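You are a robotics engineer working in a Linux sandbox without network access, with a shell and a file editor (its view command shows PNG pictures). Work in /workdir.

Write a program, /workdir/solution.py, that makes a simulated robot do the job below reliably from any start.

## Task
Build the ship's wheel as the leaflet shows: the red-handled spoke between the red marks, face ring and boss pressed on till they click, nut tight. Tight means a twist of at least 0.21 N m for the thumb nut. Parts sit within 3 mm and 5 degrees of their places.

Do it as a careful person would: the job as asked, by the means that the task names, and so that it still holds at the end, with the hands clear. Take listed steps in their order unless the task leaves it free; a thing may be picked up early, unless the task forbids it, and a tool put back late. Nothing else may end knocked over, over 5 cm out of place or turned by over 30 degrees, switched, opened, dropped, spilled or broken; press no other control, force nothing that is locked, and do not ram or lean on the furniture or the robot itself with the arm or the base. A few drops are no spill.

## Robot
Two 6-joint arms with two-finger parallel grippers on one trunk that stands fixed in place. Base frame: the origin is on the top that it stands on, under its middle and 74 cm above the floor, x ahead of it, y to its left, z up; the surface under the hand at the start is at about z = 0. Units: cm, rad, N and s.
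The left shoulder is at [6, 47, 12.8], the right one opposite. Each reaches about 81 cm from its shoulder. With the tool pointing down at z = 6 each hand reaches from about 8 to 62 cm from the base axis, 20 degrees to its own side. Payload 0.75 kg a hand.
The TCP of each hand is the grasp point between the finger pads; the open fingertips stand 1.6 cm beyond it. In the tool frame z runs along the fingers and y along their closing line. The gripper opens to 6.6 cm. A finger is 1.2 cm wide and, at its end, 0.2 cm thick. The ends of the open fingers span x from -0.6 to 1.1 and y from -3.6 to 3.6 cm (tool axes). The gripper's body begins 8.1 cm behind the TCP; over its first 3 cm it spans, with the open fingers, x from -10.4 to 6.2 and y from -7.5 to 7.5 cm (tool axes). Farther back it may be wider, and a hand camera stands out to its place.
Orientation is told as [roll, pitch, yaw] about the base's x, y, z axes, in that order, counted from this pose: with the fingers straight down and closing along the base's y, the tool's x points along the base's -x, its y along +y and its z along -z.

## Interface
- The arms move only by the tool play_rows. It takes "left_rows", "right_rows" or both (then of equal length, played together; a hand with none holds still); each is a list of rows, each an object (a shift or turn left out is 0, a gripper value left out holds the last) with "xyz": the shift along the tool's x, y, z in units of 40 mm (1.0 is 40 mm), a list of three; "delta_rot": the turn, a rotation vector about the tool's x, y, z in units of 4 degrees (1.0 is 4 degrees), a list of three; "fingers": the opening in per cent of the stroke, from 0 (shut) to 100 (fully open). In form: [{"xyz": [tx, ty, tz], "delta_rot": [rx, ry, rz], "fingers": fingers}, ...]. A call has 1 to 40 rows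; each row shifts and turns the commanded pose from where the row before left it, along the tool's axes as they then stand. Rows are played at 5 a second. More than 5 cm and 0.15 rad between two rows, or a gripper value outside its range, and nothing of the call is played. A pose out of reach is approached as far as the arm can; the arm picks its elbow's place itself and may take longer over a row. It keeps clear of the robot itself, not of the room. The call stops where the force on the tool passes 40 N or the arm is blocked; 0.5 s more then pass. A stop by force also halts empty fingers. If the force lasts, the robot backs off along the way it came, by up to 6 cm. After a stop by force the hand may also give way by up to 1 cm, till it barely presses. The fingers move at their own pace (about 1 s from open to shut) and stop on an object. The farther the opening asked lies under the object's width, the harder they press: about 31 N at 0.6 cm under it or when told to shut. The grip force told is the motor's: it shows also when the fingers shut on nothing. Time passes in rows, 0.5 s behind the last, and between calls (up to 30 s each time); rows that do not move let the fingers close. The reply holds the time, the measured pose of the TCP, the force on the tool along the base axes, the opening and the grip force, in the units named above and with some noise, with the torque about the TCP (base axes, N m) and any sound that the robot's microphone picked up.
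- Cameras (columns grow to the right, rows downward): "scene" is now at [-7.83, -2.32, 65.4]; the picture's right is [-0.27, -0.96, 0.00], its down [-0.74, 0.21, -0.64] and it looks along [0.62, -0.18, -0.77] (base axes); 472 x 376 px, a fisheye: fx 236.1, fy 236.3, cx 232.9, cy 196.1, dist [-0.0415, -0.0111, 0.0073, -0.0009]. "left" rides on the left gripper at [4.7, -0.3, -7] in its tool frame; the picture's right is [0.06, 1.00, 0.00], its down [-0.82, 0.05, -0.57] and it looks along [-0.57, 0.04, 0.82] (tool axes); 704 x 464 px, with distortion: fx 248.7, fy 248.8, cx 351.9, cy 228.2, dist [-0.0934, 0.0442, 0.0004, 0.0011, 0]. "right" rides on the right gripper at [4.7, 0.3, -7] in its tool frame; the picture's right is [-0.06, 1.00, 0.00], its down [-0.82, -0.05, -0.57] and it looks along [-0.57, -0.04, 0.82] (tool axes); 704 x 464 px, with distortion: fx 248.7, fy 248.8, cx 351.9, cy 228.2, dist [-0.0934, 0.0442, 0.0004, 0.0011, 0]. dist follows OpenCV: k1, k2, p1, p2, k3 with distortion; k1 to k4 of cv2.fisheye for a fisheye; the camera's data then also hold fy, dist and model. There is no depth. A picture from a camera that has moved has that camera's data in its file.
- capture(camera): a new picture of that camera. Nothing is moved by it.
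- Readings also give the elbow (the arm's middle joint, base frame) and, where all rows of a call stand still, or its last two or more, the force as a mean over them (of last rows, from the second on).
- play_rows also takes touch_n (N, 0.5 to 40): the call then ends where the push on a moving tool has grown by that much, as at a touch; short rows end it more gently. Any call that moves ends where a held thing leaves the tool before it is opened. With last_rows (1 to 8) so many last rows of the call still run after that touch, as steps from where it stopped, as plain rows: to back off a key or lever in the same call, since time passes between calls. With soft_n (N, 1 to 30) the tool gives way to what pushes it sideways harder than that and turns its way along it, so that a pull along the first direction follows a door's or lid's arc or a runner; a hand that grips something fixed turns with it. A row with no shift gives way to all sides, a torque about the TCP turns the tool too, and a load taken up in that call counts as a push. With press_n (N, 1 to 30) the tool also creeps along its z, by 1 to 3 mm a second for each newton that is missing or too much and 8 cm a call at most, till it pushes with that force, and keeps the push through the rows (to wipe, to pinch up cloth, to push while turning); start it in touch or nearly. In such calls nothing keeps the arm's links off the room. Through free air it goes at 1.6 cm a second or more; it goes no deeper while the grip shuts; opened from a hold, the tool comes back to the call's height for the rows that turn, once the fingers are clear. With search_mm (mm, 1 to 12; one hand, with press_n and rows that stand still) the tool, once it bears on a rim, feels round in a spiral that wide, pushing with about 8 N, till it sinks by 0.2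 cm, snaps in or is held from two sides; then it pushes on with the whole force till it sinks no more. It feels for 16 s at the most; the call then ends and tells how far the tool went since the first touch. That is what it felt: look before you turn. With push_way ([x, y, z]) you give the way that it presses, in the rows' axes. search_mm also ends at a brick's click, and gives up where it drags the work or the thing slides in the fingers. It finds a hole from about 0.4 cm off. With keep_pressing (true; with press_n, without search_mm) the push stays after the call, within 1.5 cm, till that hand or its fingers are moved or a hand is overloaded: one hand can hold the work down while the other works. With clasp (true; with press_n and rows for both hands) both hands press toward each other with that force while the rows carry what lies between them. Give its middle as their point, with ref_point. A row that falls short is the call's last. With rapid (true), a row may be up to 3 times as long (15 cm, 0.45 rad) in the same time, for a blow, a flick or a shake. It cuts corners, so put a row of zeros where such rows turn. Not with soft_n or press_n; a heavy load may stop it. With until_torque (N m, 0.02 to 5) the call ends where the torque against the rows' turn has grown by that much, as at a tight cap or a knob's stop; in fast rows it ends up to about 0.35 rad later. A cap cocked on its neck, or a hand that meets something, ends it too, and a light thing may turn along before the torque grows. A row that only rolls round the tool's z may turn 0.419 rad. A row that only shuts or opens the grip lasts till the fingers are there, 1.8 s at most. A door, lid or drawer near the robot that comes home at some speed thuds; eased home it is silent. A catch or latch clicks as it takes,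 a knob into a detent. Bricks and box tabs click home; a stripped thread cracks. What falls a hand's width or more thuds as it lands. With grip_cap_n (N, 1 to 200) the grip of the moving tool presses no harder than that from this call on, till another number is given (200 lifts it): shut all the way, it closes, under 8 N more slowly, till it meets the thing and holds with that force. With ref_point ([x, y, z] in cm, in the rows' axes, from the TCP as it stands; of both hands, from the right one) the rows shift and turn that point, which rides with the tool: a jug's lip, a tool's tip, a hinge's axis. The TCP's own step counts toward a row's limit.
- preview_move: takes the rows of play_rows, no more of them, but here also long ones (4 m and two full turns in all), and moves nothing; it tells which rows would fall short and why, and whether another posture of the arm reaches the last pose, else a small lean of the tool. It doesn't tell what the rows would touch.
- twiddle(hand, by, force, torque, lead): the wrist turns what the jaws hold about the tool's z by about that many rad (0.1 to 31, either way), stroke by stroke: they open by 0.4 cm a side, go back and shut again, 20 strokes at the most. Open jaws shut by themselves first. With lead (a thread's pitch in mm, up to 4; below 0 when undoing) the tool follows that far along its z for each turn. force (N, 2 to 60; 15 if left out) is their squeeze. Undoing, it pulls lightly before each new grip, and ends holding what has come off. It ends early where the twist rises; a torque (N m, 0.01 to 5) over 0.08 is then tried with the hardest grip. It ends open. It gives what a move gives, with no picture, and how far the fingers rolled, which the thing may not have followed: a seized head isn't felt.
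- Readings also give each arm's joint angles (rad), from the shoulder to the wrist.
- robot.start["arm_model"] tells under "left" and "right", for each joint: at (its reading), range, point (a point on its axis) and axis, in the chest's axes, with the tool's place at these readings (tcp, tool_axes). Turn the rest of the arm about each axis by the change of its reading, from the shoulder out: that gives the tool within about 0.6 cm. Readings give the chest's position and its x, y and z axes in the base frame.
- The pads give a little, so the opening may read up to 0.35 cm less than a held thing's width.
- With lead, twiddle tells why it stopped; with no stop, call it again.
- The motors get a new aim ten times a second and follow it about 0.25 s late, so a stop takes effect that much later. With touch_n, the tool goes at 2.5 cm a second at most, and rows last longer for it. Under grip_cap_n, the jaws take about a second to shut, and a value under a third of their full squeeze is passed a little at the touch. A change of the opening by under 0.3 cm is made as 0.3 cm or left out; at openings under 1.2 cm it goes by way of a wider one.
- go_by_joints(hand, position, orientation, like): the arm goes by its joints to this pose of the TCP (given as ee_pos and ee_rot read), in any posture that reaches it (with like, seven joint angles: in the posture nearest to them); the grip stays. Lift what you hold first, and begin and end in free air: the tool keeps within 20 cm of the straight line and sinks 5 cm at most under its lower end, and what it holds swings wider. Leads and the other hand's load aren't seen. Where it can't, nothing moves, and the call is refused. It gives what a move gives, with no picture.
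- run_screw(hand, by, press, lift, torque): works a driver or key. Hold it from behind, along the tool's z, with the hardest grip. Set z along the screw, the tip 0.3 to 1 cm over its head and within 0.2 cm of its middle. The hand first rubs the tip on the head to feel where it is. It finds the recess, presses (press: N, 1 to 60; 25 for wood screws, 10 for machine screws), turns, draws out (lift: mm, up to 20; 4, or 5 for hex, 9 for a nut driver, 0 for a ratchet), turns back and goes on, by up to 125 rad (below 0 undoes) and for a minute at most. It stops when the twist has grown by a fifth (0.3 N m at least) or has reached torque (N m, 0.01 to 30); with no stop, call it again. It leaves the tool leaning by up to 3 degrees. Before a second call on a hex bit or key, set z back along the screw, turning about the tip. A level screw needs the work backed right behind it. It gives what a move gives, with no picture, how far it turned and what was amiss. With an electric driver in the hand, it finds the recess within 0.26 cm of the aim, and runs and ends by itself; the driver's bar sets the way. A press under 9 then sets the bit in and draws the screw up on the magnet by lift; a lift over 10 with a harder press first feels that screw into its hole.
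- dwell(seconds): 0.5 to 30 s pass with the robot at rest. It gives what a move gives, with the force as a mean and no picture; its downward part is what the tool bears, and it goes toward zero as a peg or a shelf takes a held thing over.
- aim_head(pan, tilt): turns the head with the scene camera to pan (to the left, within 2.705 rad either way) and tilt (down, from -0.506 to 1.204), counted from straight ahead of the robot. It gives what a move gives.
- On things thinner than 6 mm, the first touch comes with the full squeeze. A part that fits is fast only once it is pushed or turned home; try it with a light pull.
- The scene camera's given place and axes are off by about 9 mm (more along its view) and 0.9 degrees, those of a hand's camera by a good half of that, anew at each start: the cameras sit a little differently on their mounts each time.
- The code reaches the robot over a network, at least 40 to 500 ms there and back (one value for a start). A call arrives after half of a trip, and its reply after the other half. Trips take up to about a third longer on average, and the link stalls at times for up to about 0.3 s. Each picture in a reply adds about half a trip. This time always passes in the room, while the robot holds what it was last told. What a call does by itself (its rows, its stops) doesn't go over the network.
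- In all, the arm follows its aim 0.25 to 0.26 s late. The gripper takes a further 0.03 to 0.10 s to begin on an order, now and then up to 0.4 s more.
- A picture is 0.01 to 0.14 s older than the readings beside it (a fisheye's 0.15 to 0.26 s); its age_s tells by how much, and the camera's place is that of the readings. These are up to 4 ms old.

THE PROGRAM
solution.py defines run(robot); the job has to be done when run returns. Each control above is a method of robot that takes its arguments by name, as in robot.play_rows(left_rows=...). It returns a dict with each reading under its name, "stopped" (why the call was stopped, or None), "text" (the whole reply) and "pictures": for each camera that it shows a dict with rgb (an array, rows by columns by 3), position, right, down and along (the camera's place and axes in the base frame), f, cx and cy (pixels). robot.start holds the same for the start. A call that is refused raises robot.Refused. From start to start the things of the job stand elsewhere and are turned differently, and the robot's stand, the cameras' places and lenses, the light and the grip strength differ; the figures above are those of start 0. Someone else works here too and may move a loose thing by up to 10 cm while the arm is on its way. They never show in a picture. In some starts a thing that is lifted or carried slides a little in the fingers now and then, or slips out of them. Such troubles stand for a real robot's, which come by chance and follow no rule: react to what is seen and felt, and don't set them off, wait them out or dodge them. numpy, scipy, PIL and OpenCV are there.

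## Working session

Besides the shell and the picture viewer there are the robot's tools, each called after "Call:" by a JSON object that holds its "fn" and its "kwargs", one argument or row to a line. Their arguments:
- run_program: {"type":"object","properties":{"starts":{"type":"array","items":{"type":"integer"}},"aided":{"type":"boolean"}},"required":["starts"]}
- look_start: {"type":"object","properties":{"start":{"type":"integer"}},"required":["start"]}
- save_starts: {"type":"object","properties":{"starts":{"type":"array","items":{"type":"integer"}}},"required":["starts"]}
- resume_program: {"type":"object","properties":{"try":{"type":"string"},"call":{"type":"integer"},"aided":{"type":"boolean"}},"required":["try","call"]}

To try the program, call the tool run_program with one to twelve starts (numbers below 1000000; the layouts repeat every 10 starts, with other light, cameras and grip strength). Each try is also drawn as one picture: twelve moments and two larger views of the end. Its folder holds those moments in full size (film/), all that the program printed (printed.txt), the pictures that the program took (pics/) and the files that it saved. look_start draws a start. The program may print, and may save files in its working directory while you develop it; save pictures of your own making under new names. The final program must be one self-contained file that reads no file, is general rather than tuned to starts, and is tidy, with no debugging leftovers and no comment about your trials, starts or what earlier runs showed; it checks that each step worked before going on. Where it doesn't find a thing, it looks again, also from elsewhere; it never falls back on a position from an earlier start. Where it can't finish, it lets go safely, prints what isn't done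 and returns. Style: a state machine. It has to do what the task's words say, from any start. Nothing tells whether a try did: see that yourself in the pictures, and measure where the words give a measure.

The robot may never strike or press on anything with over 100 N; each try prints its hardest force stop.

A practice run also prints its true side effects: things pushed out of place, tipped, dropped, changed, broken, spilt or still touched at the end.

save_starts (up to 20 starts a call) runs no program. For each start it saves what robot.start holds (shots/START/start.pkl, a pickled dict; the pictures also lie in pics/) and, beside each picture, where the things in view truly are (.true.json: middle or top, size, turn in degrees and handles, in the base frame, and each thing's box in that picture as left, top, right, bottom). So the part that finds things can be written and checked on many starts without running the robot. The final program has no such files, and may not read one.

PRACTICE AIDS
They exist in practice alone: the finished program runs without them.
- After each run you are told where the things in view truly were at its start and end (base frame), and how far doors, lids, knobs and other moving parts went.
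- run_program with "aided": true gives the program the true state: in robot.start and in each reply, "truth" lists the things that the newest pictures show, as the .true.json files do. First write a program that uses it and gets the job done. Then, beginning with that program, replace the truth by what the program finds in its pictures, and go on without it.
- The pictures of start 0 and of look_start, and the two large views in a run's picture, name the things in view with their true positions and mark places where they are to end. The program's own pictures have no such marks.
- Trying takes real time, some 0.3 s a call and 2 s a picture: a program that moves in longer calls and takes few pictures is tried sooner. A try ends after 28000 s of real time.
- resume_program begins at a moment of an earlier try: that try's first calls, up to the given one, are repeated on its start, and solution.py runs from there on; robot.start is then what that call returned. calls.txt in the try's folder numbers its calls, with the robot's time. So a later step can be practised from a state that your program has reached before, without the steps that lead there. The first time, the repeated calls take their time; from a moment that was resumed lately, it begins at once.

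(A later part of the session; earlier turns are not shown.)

Call:
{"fn": "run_program", "kwargs": {
  "starts": [150,151,152,153,154,155,156,157,158,159]
}}

```text
start 150: the program ran to its end; ended at 1425 s after 913 calls; force stops 0; side effects: none; picture: runs/051_start150/film.png
truly, at the start (base frame, cm): wheel back middle [21.1, -0.9, 3.1], turned 152.0 degrees; red handled spoke middle [30.1, 30.9, 2.3], turned -87.0 degrees; spoke middle [30.3, 27.1, 2.3], turned -87.0 degrees; spoke middle [30.5, 23.3, 2.3], turned -87.0 degrees; spoke middle [29.2, 49.8, 2.3], turned -87.0 degrees; spoke middle [29.4, 46.0, 2.3], turned -87.0 degrees; spoke middle [29.5, 42.3, 2.3], turned -87.0 degrees; spoke middle [29.7, 38.5, 2.3], turned -87.0 degrees; spoke middle [29.9, 34.7, 2.3], turned -87.0 degrees; hub plate middle [28.6, -31.7, 1.4], turned -88.0 degrees; face ring middle [27.1, -30.9, 2.2], turned 16.0 degrees; thumb nut middle [33.8, -47.0, 1.4], turned -88.0 degrees; red boss middle [24.9, -49.0, 1.8], turned 179.0 degrees; leaflet middle [55.0, -2.3, 13.3], turned -91.0 degrees; wheel parts board middle [29.3, 36.6, 1.3], turned -87.0 degrees; wheel parts board middle [28.8, -35.7, 0.8], turned -88.0 degrees
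truly, at the end (base frame, cm): wheel back middle [21.1, -1.0, 3.1], turned 152.0 degrees; red handled spoke middle [17.3, -7.9, 2.6], turned 152.0 degrees; spoke middle [14.2, 2.7, 2.6], turned 62.0 degrees; spoke middle [13.5, -3.3, 2.6], turned 107.0 degrees; spoke middle [28.7, 1.2, 2.6], turned -73.0 degrees; spoke middle [23.4, -8.5, 2.6], turned -163.0 degrees; spoke middle [27.9, -4.8, 2.6], turned -118.0 degrees; spoke middle [24.8, 5.9, 2.6], turned -29.0 degrees; spoke middle [18.8, 6.6, 2.6], turned 17.0 degrees; hub plate middle [21.1, -1.0, 3.9], turned -93.0 degrees; face ring middle [21.1, -1.0, 4.0], turned -28.0 degrees; thumb nut middle [21.1, -1.0, 4.8], turned -96.0 degrees; red boss middle [21.1, -1.0, 6.3], turned -179.0 degrees; wheel parts board middle [28.8, -35.7, 0.8], turned -88.0 degrees; wheel parts board middle [29.3, 36.5, 1.3], turned -87.0 degrees; leaflet middle [55.0, -2.3, 13.3], turned -91.0 degrees
truly, parts that move: left small pail handle turns from 0 (shut) to 266 (open) degrees: -0 at the start, -0 to -0 on the way, -0 at the end
The wheel is built.

start 151: the program ran to its end; ended at 1038 s after 858 calls; force stops 0; side effects: none; picture: runs/051_start151/film.png
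truly, at the start (base frame, cm): wheel back middle [24.8, 1.0, 3.1], turned 76.0 degrees; red handled spoke middle [37.0, 30.9, 2.3], turned -91.0 degrees; spoke middle [37.0, 27.1, 2.3], turned -91.0 degrees; spoke middle [36.9, 23.3, 2.3], turned -91.0 degrees; spoke middle [37.4, 49.9, 2.3], turned -91.0 degrees; spoke middle [37.3, 46.1, 2.3], turned -91.0 degrees; spoke middle [37.3, 42.3, 2.3], turned -91.0 degrees; spoke middle [37.2, 38.5, 2.3], turned -91.0 degrees; spoke middle [37.1, 34.7, 2.3], turned -91.0 degrees; hub plate middle [31.7, -29.7, 1.4], turned -92.0 degrees; face ring middle [31.7, -29.7, 2.2], turned -92.0 degrees; thumb nut middle [35.6, -46.4, 1.4], turned 76.0 degrees; red boss middle [28.2, -45.6, 1.8], turned -32.0 degrees; wheel parts board middle [31.6, -33.7, 0.8], turned -92.0 degrees; leaflet middle [58.9, -8.4, 13.3], turned -86.0 degrees; wheel parts board middle [36.6, 36.7, 1.3], turned -91.0 degrees
truly, at the end (base frame, cm): wheel back middle [24.7, 0.9, 3.1], turned 76.0 degrees; red handled spoke middle [17.1, 2.7, 2.6], turned 76.0 degrees; spoke middle [26.6, 8.6, 2.6], turned -13.0 degrees; spoke middle [31.4, 5.0, 2.6], turned -59.0 degrees; spoke middle [20.6, 7.6, 2.6], turned 31.0 degrees; spoke middle [28.8, -5.8, 2.6], turned -148.0 degrees; spoke middle [18.0, -3.2, 2.6], turned 122.0 degrees; spoke middle [22.9, -6.7, 2.6], turned 166.0 degrees; spoke middle [32.4, -1.0, 2.6], turned -104.0 degrees; hub plate middle [24.7, 0.8, 3.9], turned -71.0 degrees; face ring middle [24.7, 0.9, 4.0], turned -103.0 degrees; thumb nut middle [24.7, 0.9, 4.8], turned 77.0 degrees; red boss middle [24.7, 0.9, 6.3], turned -34.0 degrees; wheel parts board middle [31.6, -33.7, 0.8], turned -92.0 degrees; wheel parts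 board middle [36.6, 36.7, 1.3], turned -91.0 degrees; leaflet middle [58.9, -8.4, 13.3], turned -86.0 degrees
truly, parts that move: left small pail handle turns from 0 (shut) to 266 (open) degrees: -0 at the start, -0 to -0 on the way, -0 at the end
The wheel is built.

start 152: the program ran to its end; ended at 1237 s after 934 calls; force stops 0; side effects: none; picture: runs/051_start152/film.png
truly, at the start (base frame, cm): wheel back middle [29.7, 1.7, 3.1], turned -31.0 degrees; red handled spoke middle [35.9, 30.9, 2.3], turned -93.0 degrees; spoke middle [35.7, 27.1, 2.3], turned -93.0 degrees; spoke middle [35.5, 23.3, 2.3], turned -93.0 degrees; spoke middle [36.9, 49.9, 2.3], turned -93.0 degrees; spoke middle [36.7, 46.1, 2.3], turned -93.0 degrees; spoke middle [36.5, 42.3, 2.3], turned -93.0 degrees; spoke middle [36.3, 38.5, 2.3], turned -93.0 degrees; spoke middle [36.1, 34.7, 2.3], turned -93.0 degrees; hub plate middle [29.5, -29.3, 1.4], turned -76.0 degrees; face ring middle [29.5, -29.3, 2.2], turned -76.0 degrees; thumb nut middle [37.7, -43.3, 1.4], turned -76.0 degrees; red boss middle [29.0, -45.5, 1.8], turned -76.0 degrees; wheel parts board middle [30.5, -33.2, 0.8], turned -76.0 degrees; leaflet middle [60.4, 3.5, 13.3], turned -91.0 degrees; wheel parts board middle [35.6, 36.7, 1.3], turned -93.0 degrees
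truly, at the end (base frame, cm): wheel back middle [29.6, 1.7, 3.1], turned -31.0 degrees; red handled spoke middle [33.7, 8.4, 2.6], turned -31.0 degrees; spoke middle [31.5, -5.9, 2.6], turned -166.0 degrees; spoke middle [37.3, 3.6, 2.6], turned -76.0 degrees; spoke middle [36.4, -2.4, 2.6], turned -121.0 degrees; spoke middle [27.8, 9.2, 2.6], turned 14.0 degrees; spoke middle [22.9, 5.8, 2.6], turned 59.0 degrees; spoke middle [21.9, -0.2, 2.6], turned 104.0 degrees; spoke middle [25.6, -5.1, 2.6], turned 149.0 degrees; hub plate middle [29.6, 1.6, 3.9], turned -76.0 degrees; face ring middle [29.6, 1.7, 4.0], turned -121.0 degrees; thumb nut middle [29.6, 1.7, 4.8], turned -96.0 degrees; red boss middle [29.6, 1.7, 6.3], turned -76.0 degrees; wheel parts board middle [30.5, -33.2, 0.8], turned -76.0 degrees; wheel parts board middle [35.7, 36.7, 1.3], turned -93.0 degrees
truly, parts that move: left small pail handle turns from 0 (shut) to 266 (open) degrees: -0 at the start, -0 to -0 on the way, -0 at the end
The wheel is built.

start 153: the program ran to its end; ended at 1135 s after 981 calls; force stops 0; side effects: none; picture: runs/051_start153/film.png
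truly, at the start (base frame, cm): wheel back middle [24.2, 0.2, 3.1], turned 138.0 degrees; red handled spoke middle [34.7, 27.6, 2.3], turned -81.0 degrees; spoke middle [35.2, 23.8, 2.3], turned -81.0 degrees; spoke middle [35.8, 20.0, 2.3], turned -81.0 degrees; spoke middle [31.8, 46.3, 2.3], turned -81.0 degrees; spoke middle [32.4, 42.6, 2.3], turned -81.0 degrees; spoke middle [33.0, 38.8, 2.3], turned -81.0 degrees; spoke middle [33.5, 35.1, 2.3], turned -81.0 degrees; spoke middle [34.1, 31.3, 2.3], turned -81.0 degrees; hub plate middle [20.1, -49.1, 1.4], turned 93.0 degrees; face ring middle [30.7, -27.6, 2.2], turned 91.0 degrees; thumb nut middle [35.2, -46.1, 1.4], turned -92.0 degrees; red boss middle [26.2, -45.8, 1.8], turned -92.0 degrees; wheel parts board middle [31.1, -34.5, 0.8], turned -92.0 degrees; leaflet middle [61.2, 8.3, 13.3], turned -91.0 degrees; wheel parts board middle [33.3, 33.2, 1.3], turned -81.0 degrees
truly, at the end (base frame, cm): wheel back middle [23.8, 2.1, 3.1], turned 136.0 degrees; red handled spoke middle [18.3, -3.5, 2.6], turned 136.0 degrees; spoke middle [23.6, 10.0, 2.6], turned 1.0 degrees; spoke middle [18.2, 7.5, 2.6], turned 46.0 degrees; spoke middle [29.4, -3.4, 2.6], turned -134.0 degrees; spoke middle [23.9, -5.8, 2.6], turned -179.0 degrees; spoke middle [31.5, 2.2, 2.6], turned -89.0 degrees; spoke middle [29.3, 7.7, 2.6], turned -45.0 degrees; spoke middle [15.8, 2.0, 2.6], turned 91.0 degrees; hub plate middle [23.8, 2.1, 3.9], turned 112.0 degrees; face ring middle [23.8, 2.1, 4.0], turned 46.0 degrees; thumb nut middle [23.8, 2.1, 4.8], turned -112.0 degrees; red boss middle [23.8, 2.1, 6.3], turned -76.0 degrees; wheel parts board middle [31.1, -34.5, 0.8], turned -92.0 degrees; wheel parts board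 middle [33.3, 33.1, 1.3], turned -81.0 degrees; leaflet middle [61.2, 8.3, 13.3], turned -91.0 degrees
Setback with the red-handled spoke: the sightings of the wheel don't agree.
The wheel is built.

start 154: the program ran to its end; ended at 1138 s after 914 calls; force stops 0; side effects: none; picture: runs/051_start154/film.png
truly, at the start (base frame, cm): wheel back middle [25.2, 8.2, 3.1], turned 86.0 degrees; red handled spoke middle [30.3, 31.1, 2.3], turned -90.0 degrees; spoke middle [30.3, 27.3, 2.3], turned -90.0 degrees; spoke middle [30.3, 23.5, 2.3], turned -90.0 degrees; spoke middle [30.4, 50.1, 2.3], turned -90.0 degrees; spoke middle [30.4, 46.3, 2.3], turned -90.0 degrees; spoke middle [30.4, 42.5, 2.3], turned -90.0 degrees; spoke middle [30.3, 38.7, 2.3], turned -90.0 degrees; spoke middle [30.3, 34.9, 2.3], turned -90.0 degrees; hub plate middle [32.1, -21.4, 1.4], turned -82.0 degrees; face ring middle [32.1, -21.4, 2.2], turned -82.0 degrees; thumb nut middle [39.6, -38.9, 1.4], turned 140.0 degrees; red boss middle [32.0, -38.7, 1.8], turned 98.0 degrees; wheel parts board middle [32.7, -25.3, 0.8], turned -82.0 degrees; wheel parts board middle [29.8, 36.9, 1.3], turned -90.0 degrees; leaflet middle [60.3, 5.8, 13.3], turned -93.0 degrees
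truly, at the end (base frame, cm): wheel back middle [25.1, 8.2, 3.1], turned 86.0 degrees; red handled spoke middle [17.2, 8.9, 2.6], turned 86.0 degrees; spoke middle [30.9, 13.4, 2.6], turned -49.0 degrees; spoke middle [25.6, 16.1, 2.6], turned -4.0 degrees; spoke middle [30.2, 2.2, 2.6], turned -139.0 degrees; spoke middle [19.1, 3.1, 2.6], turned 131.0 degrees; spoke middle [24.5, 0.4, 2.6], turned 176.0 degrees; spoke middle [32.9, 7.7, 2.6], turned -94.0 degrees; spoke middle [19.9, 14.2, 2.6], turned 41.0 degrees; hub plate middle [25.1, 8.2, 3.9], turned -86.0 degrees; face ring middle [25.1, 8.2, 4.0], turned -94.0 degrees; thumb nut middle [25.1, 8.2, 4.8], turned 103.0 degrees; red boss middle [25.1, 8.2, 6.3], turned 126.0 degrees; wheel parts board middle [29.8, 36.9, 1.3], turned -90.0 degrees; wheel parts board middle [32.8, -25.3, 0.8], turned -81.0 degrees; leaflet middle [60.3, 5.8, 13.3], turned -93.0 degrees
The wheel is built.

start 155: the program ran to its end; ended at 1083 s after 895 calls; force stops 0; side effects: none; picture: runs/051_start155/film.png
truly, at the start (base frame, cm): wheel back middle [29.9, -0.3, 3.1], turned 161.0 degrees; red handled spoke middle [35.7, 29.0, 2.3], turned -98.0 degrees; spoke middle [35.2, 25.3, 2.3], turned -98.0 degrees; spoke middle [34.7, 21.5, 2.3], turned -98.0 degrees; spoke middle [38.2, 47.9, 2.3], turned -98.0 degrees; spoke middle [37.7, 44.1, 2.3], turned -98.0 degrees; spoke middle [37.2, 40.3, 2.3], turned -98.0 degrees; spoke middle [36.7, 36.6, 2.3], turned -98.0 degrees; spoke middle [36.2, 32.8, 2.3], turned -98.0 degrees; hub plate middle [41.1, -17.8, 1.2], turned 7.0 degrees; face ring middle [28.1, -32.5, 2.2], turned -178.0 degrees; thumb nut middle [34.6, -45.0, 1.4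], turned -86.0 degrees; red boss middle [25.6, -45.6, 1.8], turned -86.0 degrees; wheel parts board middle [29.4, -33.8, 0.8], turned -86.0 degrees; leaflet middle [61.0, 1.5, 13.3], turned -90.0 degrees; wheel parts board middle [35.9, 34.9, 1.3], turned -98.0 degrees
truly, at the end (base frame, cm): wheel back middle [29.7, -0.7, 3.1], turned 161.0 degrees; red handled spoke middle [27.2, -8.1, 2.6], turned 161.0 degrees; spoke middle [22.6, -4.1, 2.6], turned 116.0 degrees; spoke middle [26.3, 6.5, 2.6], turned 26.0 degrees; spoke middle [33.2, -7.8, 2.6], turned -154.0 degrees; spoke middle [37.3, -3.2, 2.6], turned -109.0 degrees; spoke middle [36.8, 2.7, 2.6], turned -64.0 degrees; spoke middle [32.3, 6.8, 2.6], turned -19.0 degrees; spoke middle [22.4, 1.9, 2.6], turned 71.0 degrees; hub plate middle [29.8, -0.6, 3.9], turned -102.0 degrees; face ring middle [29.7, -0.7, 4.0], turned 161.0 degrees; thumb nut middle [29.7, -0.7, 4.8], turned -104.0 degrees; red boss middle [29.7, -0.7, 6.3], turned -74.0 degrees; wheel parts board middle [29.4, -33.8, 0.8], turned -86.0 degrees; wheel parts board middle [35.9, 34.9, 1.3], turned -98.0 degrees
truly, parts that move: left small pail handle turns from 0 (shut) to 266 (open) degrees: -0 at the start, -0 to -0 on the way, -0 at the end
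The wheel is built.

start 156: the program ran to its end; ended at 1048 s after 902 calls; force stops 0; side effects: none; picture: runs/051_start156/film.png
truly, at the start (base frame, cm): wheel back middle [34.9, 1.8, 3.1], turned 157.0 degrees; red handled spoke middle [32.9, 30.3, 2.3], turned -89.0 degrees; spoke middle [32.9, 26.5, 2.3], turned -89.0 degrees; spoke middle [33.0, 22.7, 2.3], turned -89.0 degrees; spoke middle [32.7, 49.3, 2.3], turned -89.0 degrees; spoke middle [32.7, 45.5, 2.3], turned -89.0 degrees; spoke middle [32.8, 41.7, 2.3], turned -89.0 degrees; spoke middle [32.8, 37.9, 2.3], turned -89.0 degrees; spoke middle [32.9, 34.1, 2.3], turned -89.0 degrees; hub plate middle [31.0, -31.2, 1.4], turned -94.0 degrees; face ring middle [29.9, -28.4, 2.2], turned 170.0 degrees; thumb nut middle [34.5, -46.9, 1.4], turned -94.0 degrees; red boss middle [25.5, -46.3, 1.8], turned -94.0 degrees; wheel parts board middle [30.8, -35.1, 0.8], turned -94.0 degrees; leaflet middle [59.5, -1.5, 13.3], turned -90.0 degrees; wheel parts board middle [32.3, 36.1, 1.3], turned -89.0 degrees
truly, at the end (base frame, cm): wheel back middle [34.8, 1.8, 3.1], turned 157.0 degrees; red handled spoke middle [31.7, -5.3, 2.6], turned 157.0 degrees; spoke middle [27.5, -1.1, 2.6], turned 112.0 degrees; spoke middle [27.6, 5.0, 2.6], turned 67.0 degrees; spoke middle [42.1, 4.7, 2.6], turned -68.0 degrees; spoke middle [37.8, -5.6, 2.6], turned -158.0 degrees; spoke middle [42.0, -1.3, 2.6], turned -113.0 degrees; spoke middle [37.9, 9.1, 2.6], turned -23.0 degrees; spoke middle [31.9, 9.2, 2.6], turned 22.0 degrees; hub plate middle [34.8, 1.9, 3.9], turned -86.0 degrees; face ring middle [34.8, 1.8, 4.0], turned 156.0 degrees; thumb nut middle [34.8, 1.8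, 4.8], turned -92.0 degrees; red boss middle [34.8, 1.8, 6.3], turned -29.0 degrees; wheel parts board middle [30.8, -35.1, 0.8], turned -94.0 degrees; wheel parts board middle [32.3, 36.0, 1.3], turned -89.0 degrees; leaflet middle [59.5, -1.5, 13.3], turned -90.0 degrees
truly, parts that move: left small pail handle turns from 0 (shut) to 266 (open) degrees: -0 at the start, -0 to -0 on the way, -0 at the end
The wheel is built.

start 157: the program ran to its end; ended at 1409 s after 925 calls; force stops 0; side effects: none; picture: runs/051_start157/film.png
truly, at the start (base frame, cm): wheel back middle [26.4, 1.5, 3.1], turned -19.0 degrees; red handled spoke middle [27.7, 32.4, 2.3], turned -98.0 degrees; spoke middle [27.2, 28.6, 2.3], turned -98.0 degrees; spoke middle [26.6, 24.9, 2.3], turned -98.0 degrees; spoke middle [30.4, 51.2, 2.3], turned -98.0 degrees; spoke middle [29.9, 47.4, 2.3], turned -98.0 degrees; spoke middle [29.3, 43.7, 2.3], turned -98.0 degrees; spoke middle [28.8, 39.9, 2.3], turned -98.0 degrees; spoke middle [28.3, 36.1, 2.3], turned -98.0 degrees; hub plate middle [23.7, -44.7, 1.4], turned 66.0 degrees; face ring middle [34.3, -27.2, 2.2], turned -87.0 degrees; thumb nut middle [39.7, -42.4, 1.4], turned -87.0 degrees; red boss middle [32.1, -41.2, 1.8], turned -132.0 degrees; wheel parts board middle [34.6, -31.2, 0.8], turned -87.0 degrees; leaflet middle [60.1, 1.2, 13.3], turned -91.0 degrees; wheel parts board middle [28.0, 38.2, 1.3], turned -98.0 degrees
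truly, at the end (base frame, cm): wheel back middle [26.4, 1.4, 3.1], turned -19.0 degrees; red handled spoke middle [28.8, 8.8, 2.6], turned -19.0 degrees; spoke middle [33.9, -1.1, 2.6], turned -108.0 degrees; spoke middle [33.4, 4.8, 2.6], turned -64.0 degrees; spoke middle [22.9, 8.4, 2.6], turned 26.0 degrees; spoke middle [19.0, 3.9, 2.6], turned 71.0 degrees; spoke middle [19.3, -2.2, 2.6], turned 116.0 degrees; spoke middle [23.8, -6.1, 2.6], turned 161.0 degrees; spoke middle [29.9, -5.7, 2.6], turned -154.0 degrees; hub plate middle [26.3, 1.3, 3.9], turned 78.0 degrees; face ring middle [26.4, 1.4, 4.0], turned -19.0 degrees; thumb nut middle [26.4, 1.4, 4.8], turned -109.0 degrees; red boss middle [26.4, 1.4, 6.3], turned -121.0 degrees; wheel parts board middle [28.0, 38.2, 1.3], turned -98.0 degrees; wheel parts board middle [34.6, -31.2, 0.8], turned -87.0 degrees
truly, parts that move: left small pail handle turns from 0 (shut) to 266 (open) degrees: -0 at the start, -0 to -0 on the way, -0 at the end
The wheel is built.

start 158: the program ran to its end; ended at 1014 s after 923 calls; force stops 0; side effects: none; picture: runs/051_start158/film.png
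truly, at the start (base frame, cm): wheel back middle [32.4, 2.8, 3.1], turned -35.0 degrees; red handled spoke middle [30.0, 30.1, 2.3], turned -100.0 degrees; spoke middle [29.4, 26.3, 2.3], turned -100.0 degrees; spoke middle [28.7, 22.6, 2.3], turned -100.0 degrees; spoke middle [33.4, 48.8, 2.3], turned -100.0 degrees; spoke middle [32.7, 45.0, 2.3], turned -100.0 degrees; spoke middle [32.0, 41.3, 2.3], turned -100.0 degrees; spoke middle [31.4, 37.5, 2.3], turned -100.0 degrees; spoke middle [30.7, 33.8, 2.3], turned -100.0 degrees; hub plate middle [30.9, -33.2, 1.4], turned -88.0 degrees; face ring middle [30.1, -28.7, 2.2], turned 74.0 degrees; thumb nut middle [35.9, -48.6, 1.4], turned -88.0 degrees; red boss middle [26.3, -47.2, 1.8], turned -174.0 degrees; wheel parts board middle [30.5, 35.9, 1.3], turned -100.0 degrees; leaflet middle [59.4, 2.6, 13.3], turned -94.0 degrees; wheel parts board middle [31.0, -37.2, 0.8], turned -88.0 degrees
truly, at the end (base frame, cm): wheel back middle [32.4, 2.8, 3.1], turned -35.0 degrees; red handled spoke middle [36.8, 9.2, 2.6], turned -35.0 degrees; spoke middle [38.8, -1.7, 2.6], turned -125.0 degrees; spoke middle [40.1, 4.2, 2.6], turned -80.0 degrees; spoke middle [26.0, 7.4, 2.6], turned 55.0 degrees; spoke middle [24.7, 1.5, 2.6], turned 100.0 degrees; spoke middle [31.0, 10.6, 2.6], turned 10.0 degrees; spoke middle [27.7, -3.6, 2.6], turned 145.0 degrees; spoke middle [33.8, -5.0, 2.6], turned -170.0 degrees; hub plate middle [32.4, 2.9, 3.9], turned -94.0 degrees; face ring middle [32.4, 2.8, 4.0], turned 55.0 degrees; thumb nut middle [32.4, 2.8, 4.8], turned -63.0 degrees; red boss middle [32.4, 2.8, 6.3], turned -148.0 degrees; wheel parts board middle [31.0, -37.2, 0.8], turned -88.0 degrees; wheel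 parts board middle [30.5, 35.9, 1.3], turned -100.0 degrees; leaflet middle [59.4, 2.6, 13.3], turned -94.0 degrees
truly, parts that move: left small pail handle turns from 0 (shut) to 266 (open) degrees: -0 at the start, -0 to -0 on the way, -0 at the end
The wheel is built.

start 159: the program ran to its end; ended at 1106 s after 892 calls; force stops 0; side effects: none; picture: runs/051_start159/film.png
truly, at the start (base frame, cm): wheel back middle [25.5, 0.2, 3.1], turned 33.0 degrees; red handled spoke middle [29.8, 32.6, 2.3], turned -102.0 degrees; spoke middle [29.0, 28.8, 2.3], turned -102.0 degrees; spoke middle [28.2, 25.1, 2.3], turned -102.0 degrees; spoke middle [33.7, 51.1, 2.3], turned -102.0 degrees; spoke middle [32.9, 47.4, 2.3], turned -102.0 degrees; spoke middle [32.2, 43.7, 2.3], turned -102.0 degrees; spoke middle [31.4, 40.0, 2.3], turned -102.0 degrees; spoke middle [30.6, 36.3, 2.3], turned -102.0 degrees; hub plate middle [29.2, -32.1, 1.4], turned -89.0 degrees; face ring middle [28.7, -33.0, 2.2], turned -3.0 degrees; thumb nut middle [34.0, -47.6, 1.4], turned -89.0 degrees; red boss middle [25.0, -47.7, 1.8], turned -89.0 degrees; leaflet middle [59.9, 7.2, 13.3], turned -87.0 degrees; wheel parts board middle [29.3, -36.1, 0.8], turned -89.0 degrees; wheel parts board middle [30.4, 38.3, 1.3], turned -102.0 degrees
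truly, at the end (base frame, cm): wheel back middle [25.5, 0.1, 3.1], turned 33.0 degrees; red handled spoke middle [21.1, 6.8, 2.6], turned 33.0 degrees; spoke middle [32.1, 4.4, 2.6], turned -57.0 degrees; spoke middle [27.1, 7.9, 2.6], turned -12.0 degrees; spoke middle [29.9, -6.4, 2.6], turned -147.0 degrees; spoke middle [18.9, -4.1, 2.6], turned 123.0 degrees; spoke middle [17.8, 1.7, 2.6], turned 78.0 degrees; spoke middle [23.9, -7.6, 2.6], turned 168.0 degrees; spoke middle [33.2, -1.6, 2.6], turned -102.0 degrees; hub plate middle [25.5, 0.2, 3.9], turned -85.0 degrees; face ring middle [25.5, 0.1, 4.0], turned -57.0 degrees; thumb nut middle [25.5, 0.1, 4.8], turned -98.0 degrees; red boss middle [25.5, 0.1, 6.3], turned -85.0 degrees; wheel parts board middle [29.3, -36.1, 0.8], turned -89.0 degrees; wheel parts board middle [30.4, 38.3, 1.3], turned -102.0 degrees; leaflet middle [59.9, 7.2, 13.3], turned -87.0 degrees
truly, parts that move: left small pail handle turns from 0 (shut) to 266 (open) degrees: -0 at the start, -0 to -0 on the way, -0 at the end
The wheel is built.
```

View /workdir/runs/051_start153/film.png

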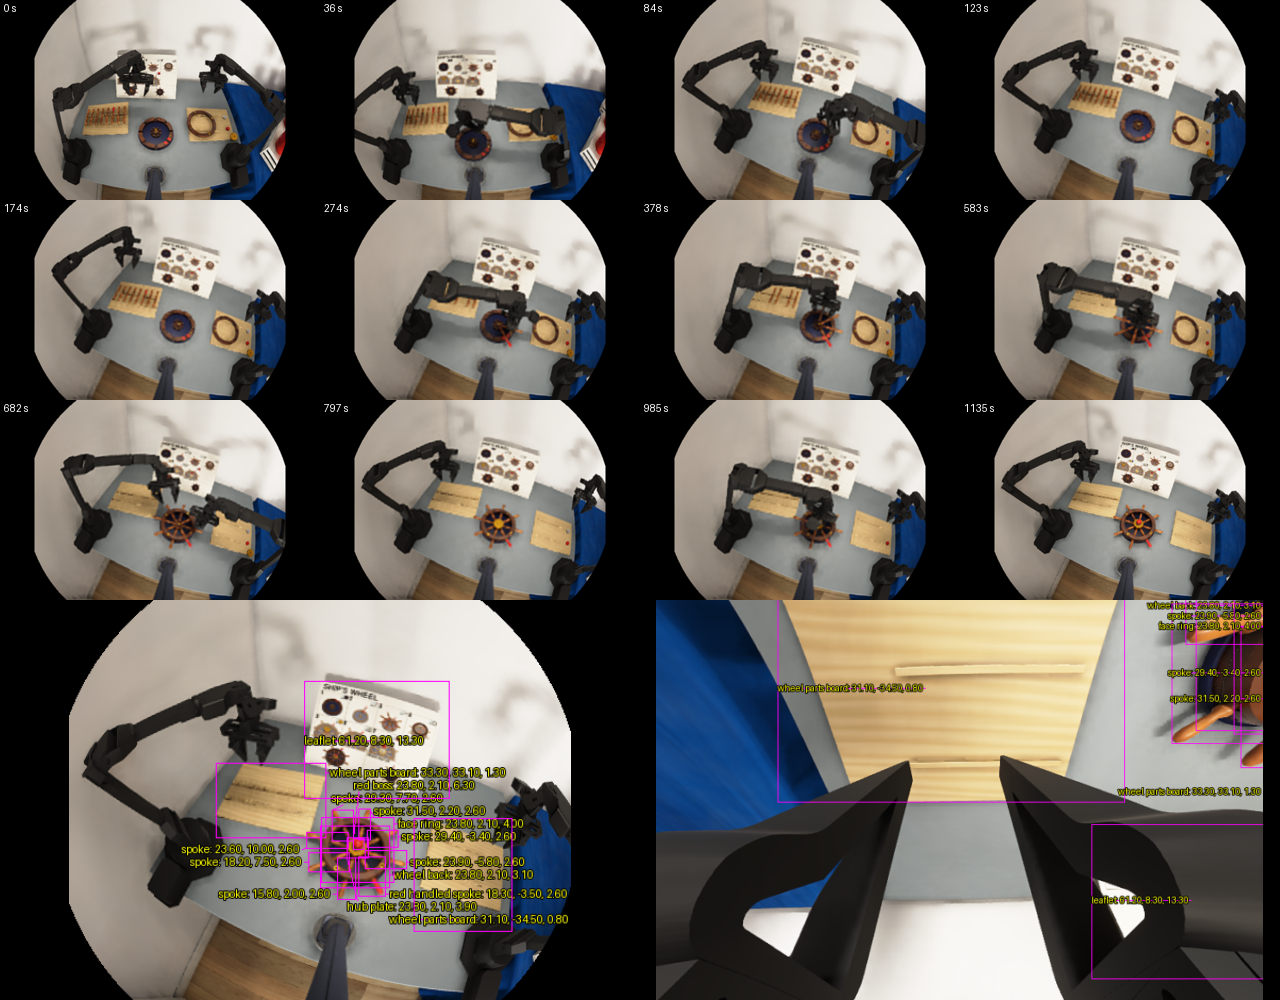

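```bash
cd /workdir && cmp solution.py tmp/final_v9.py && cmp solution.py runs/051_start153/solution.py && echo same; ls runs/051_start153
```

```text
same
calls.txt
film
film.png
pics
printed.txt
solution.py
```

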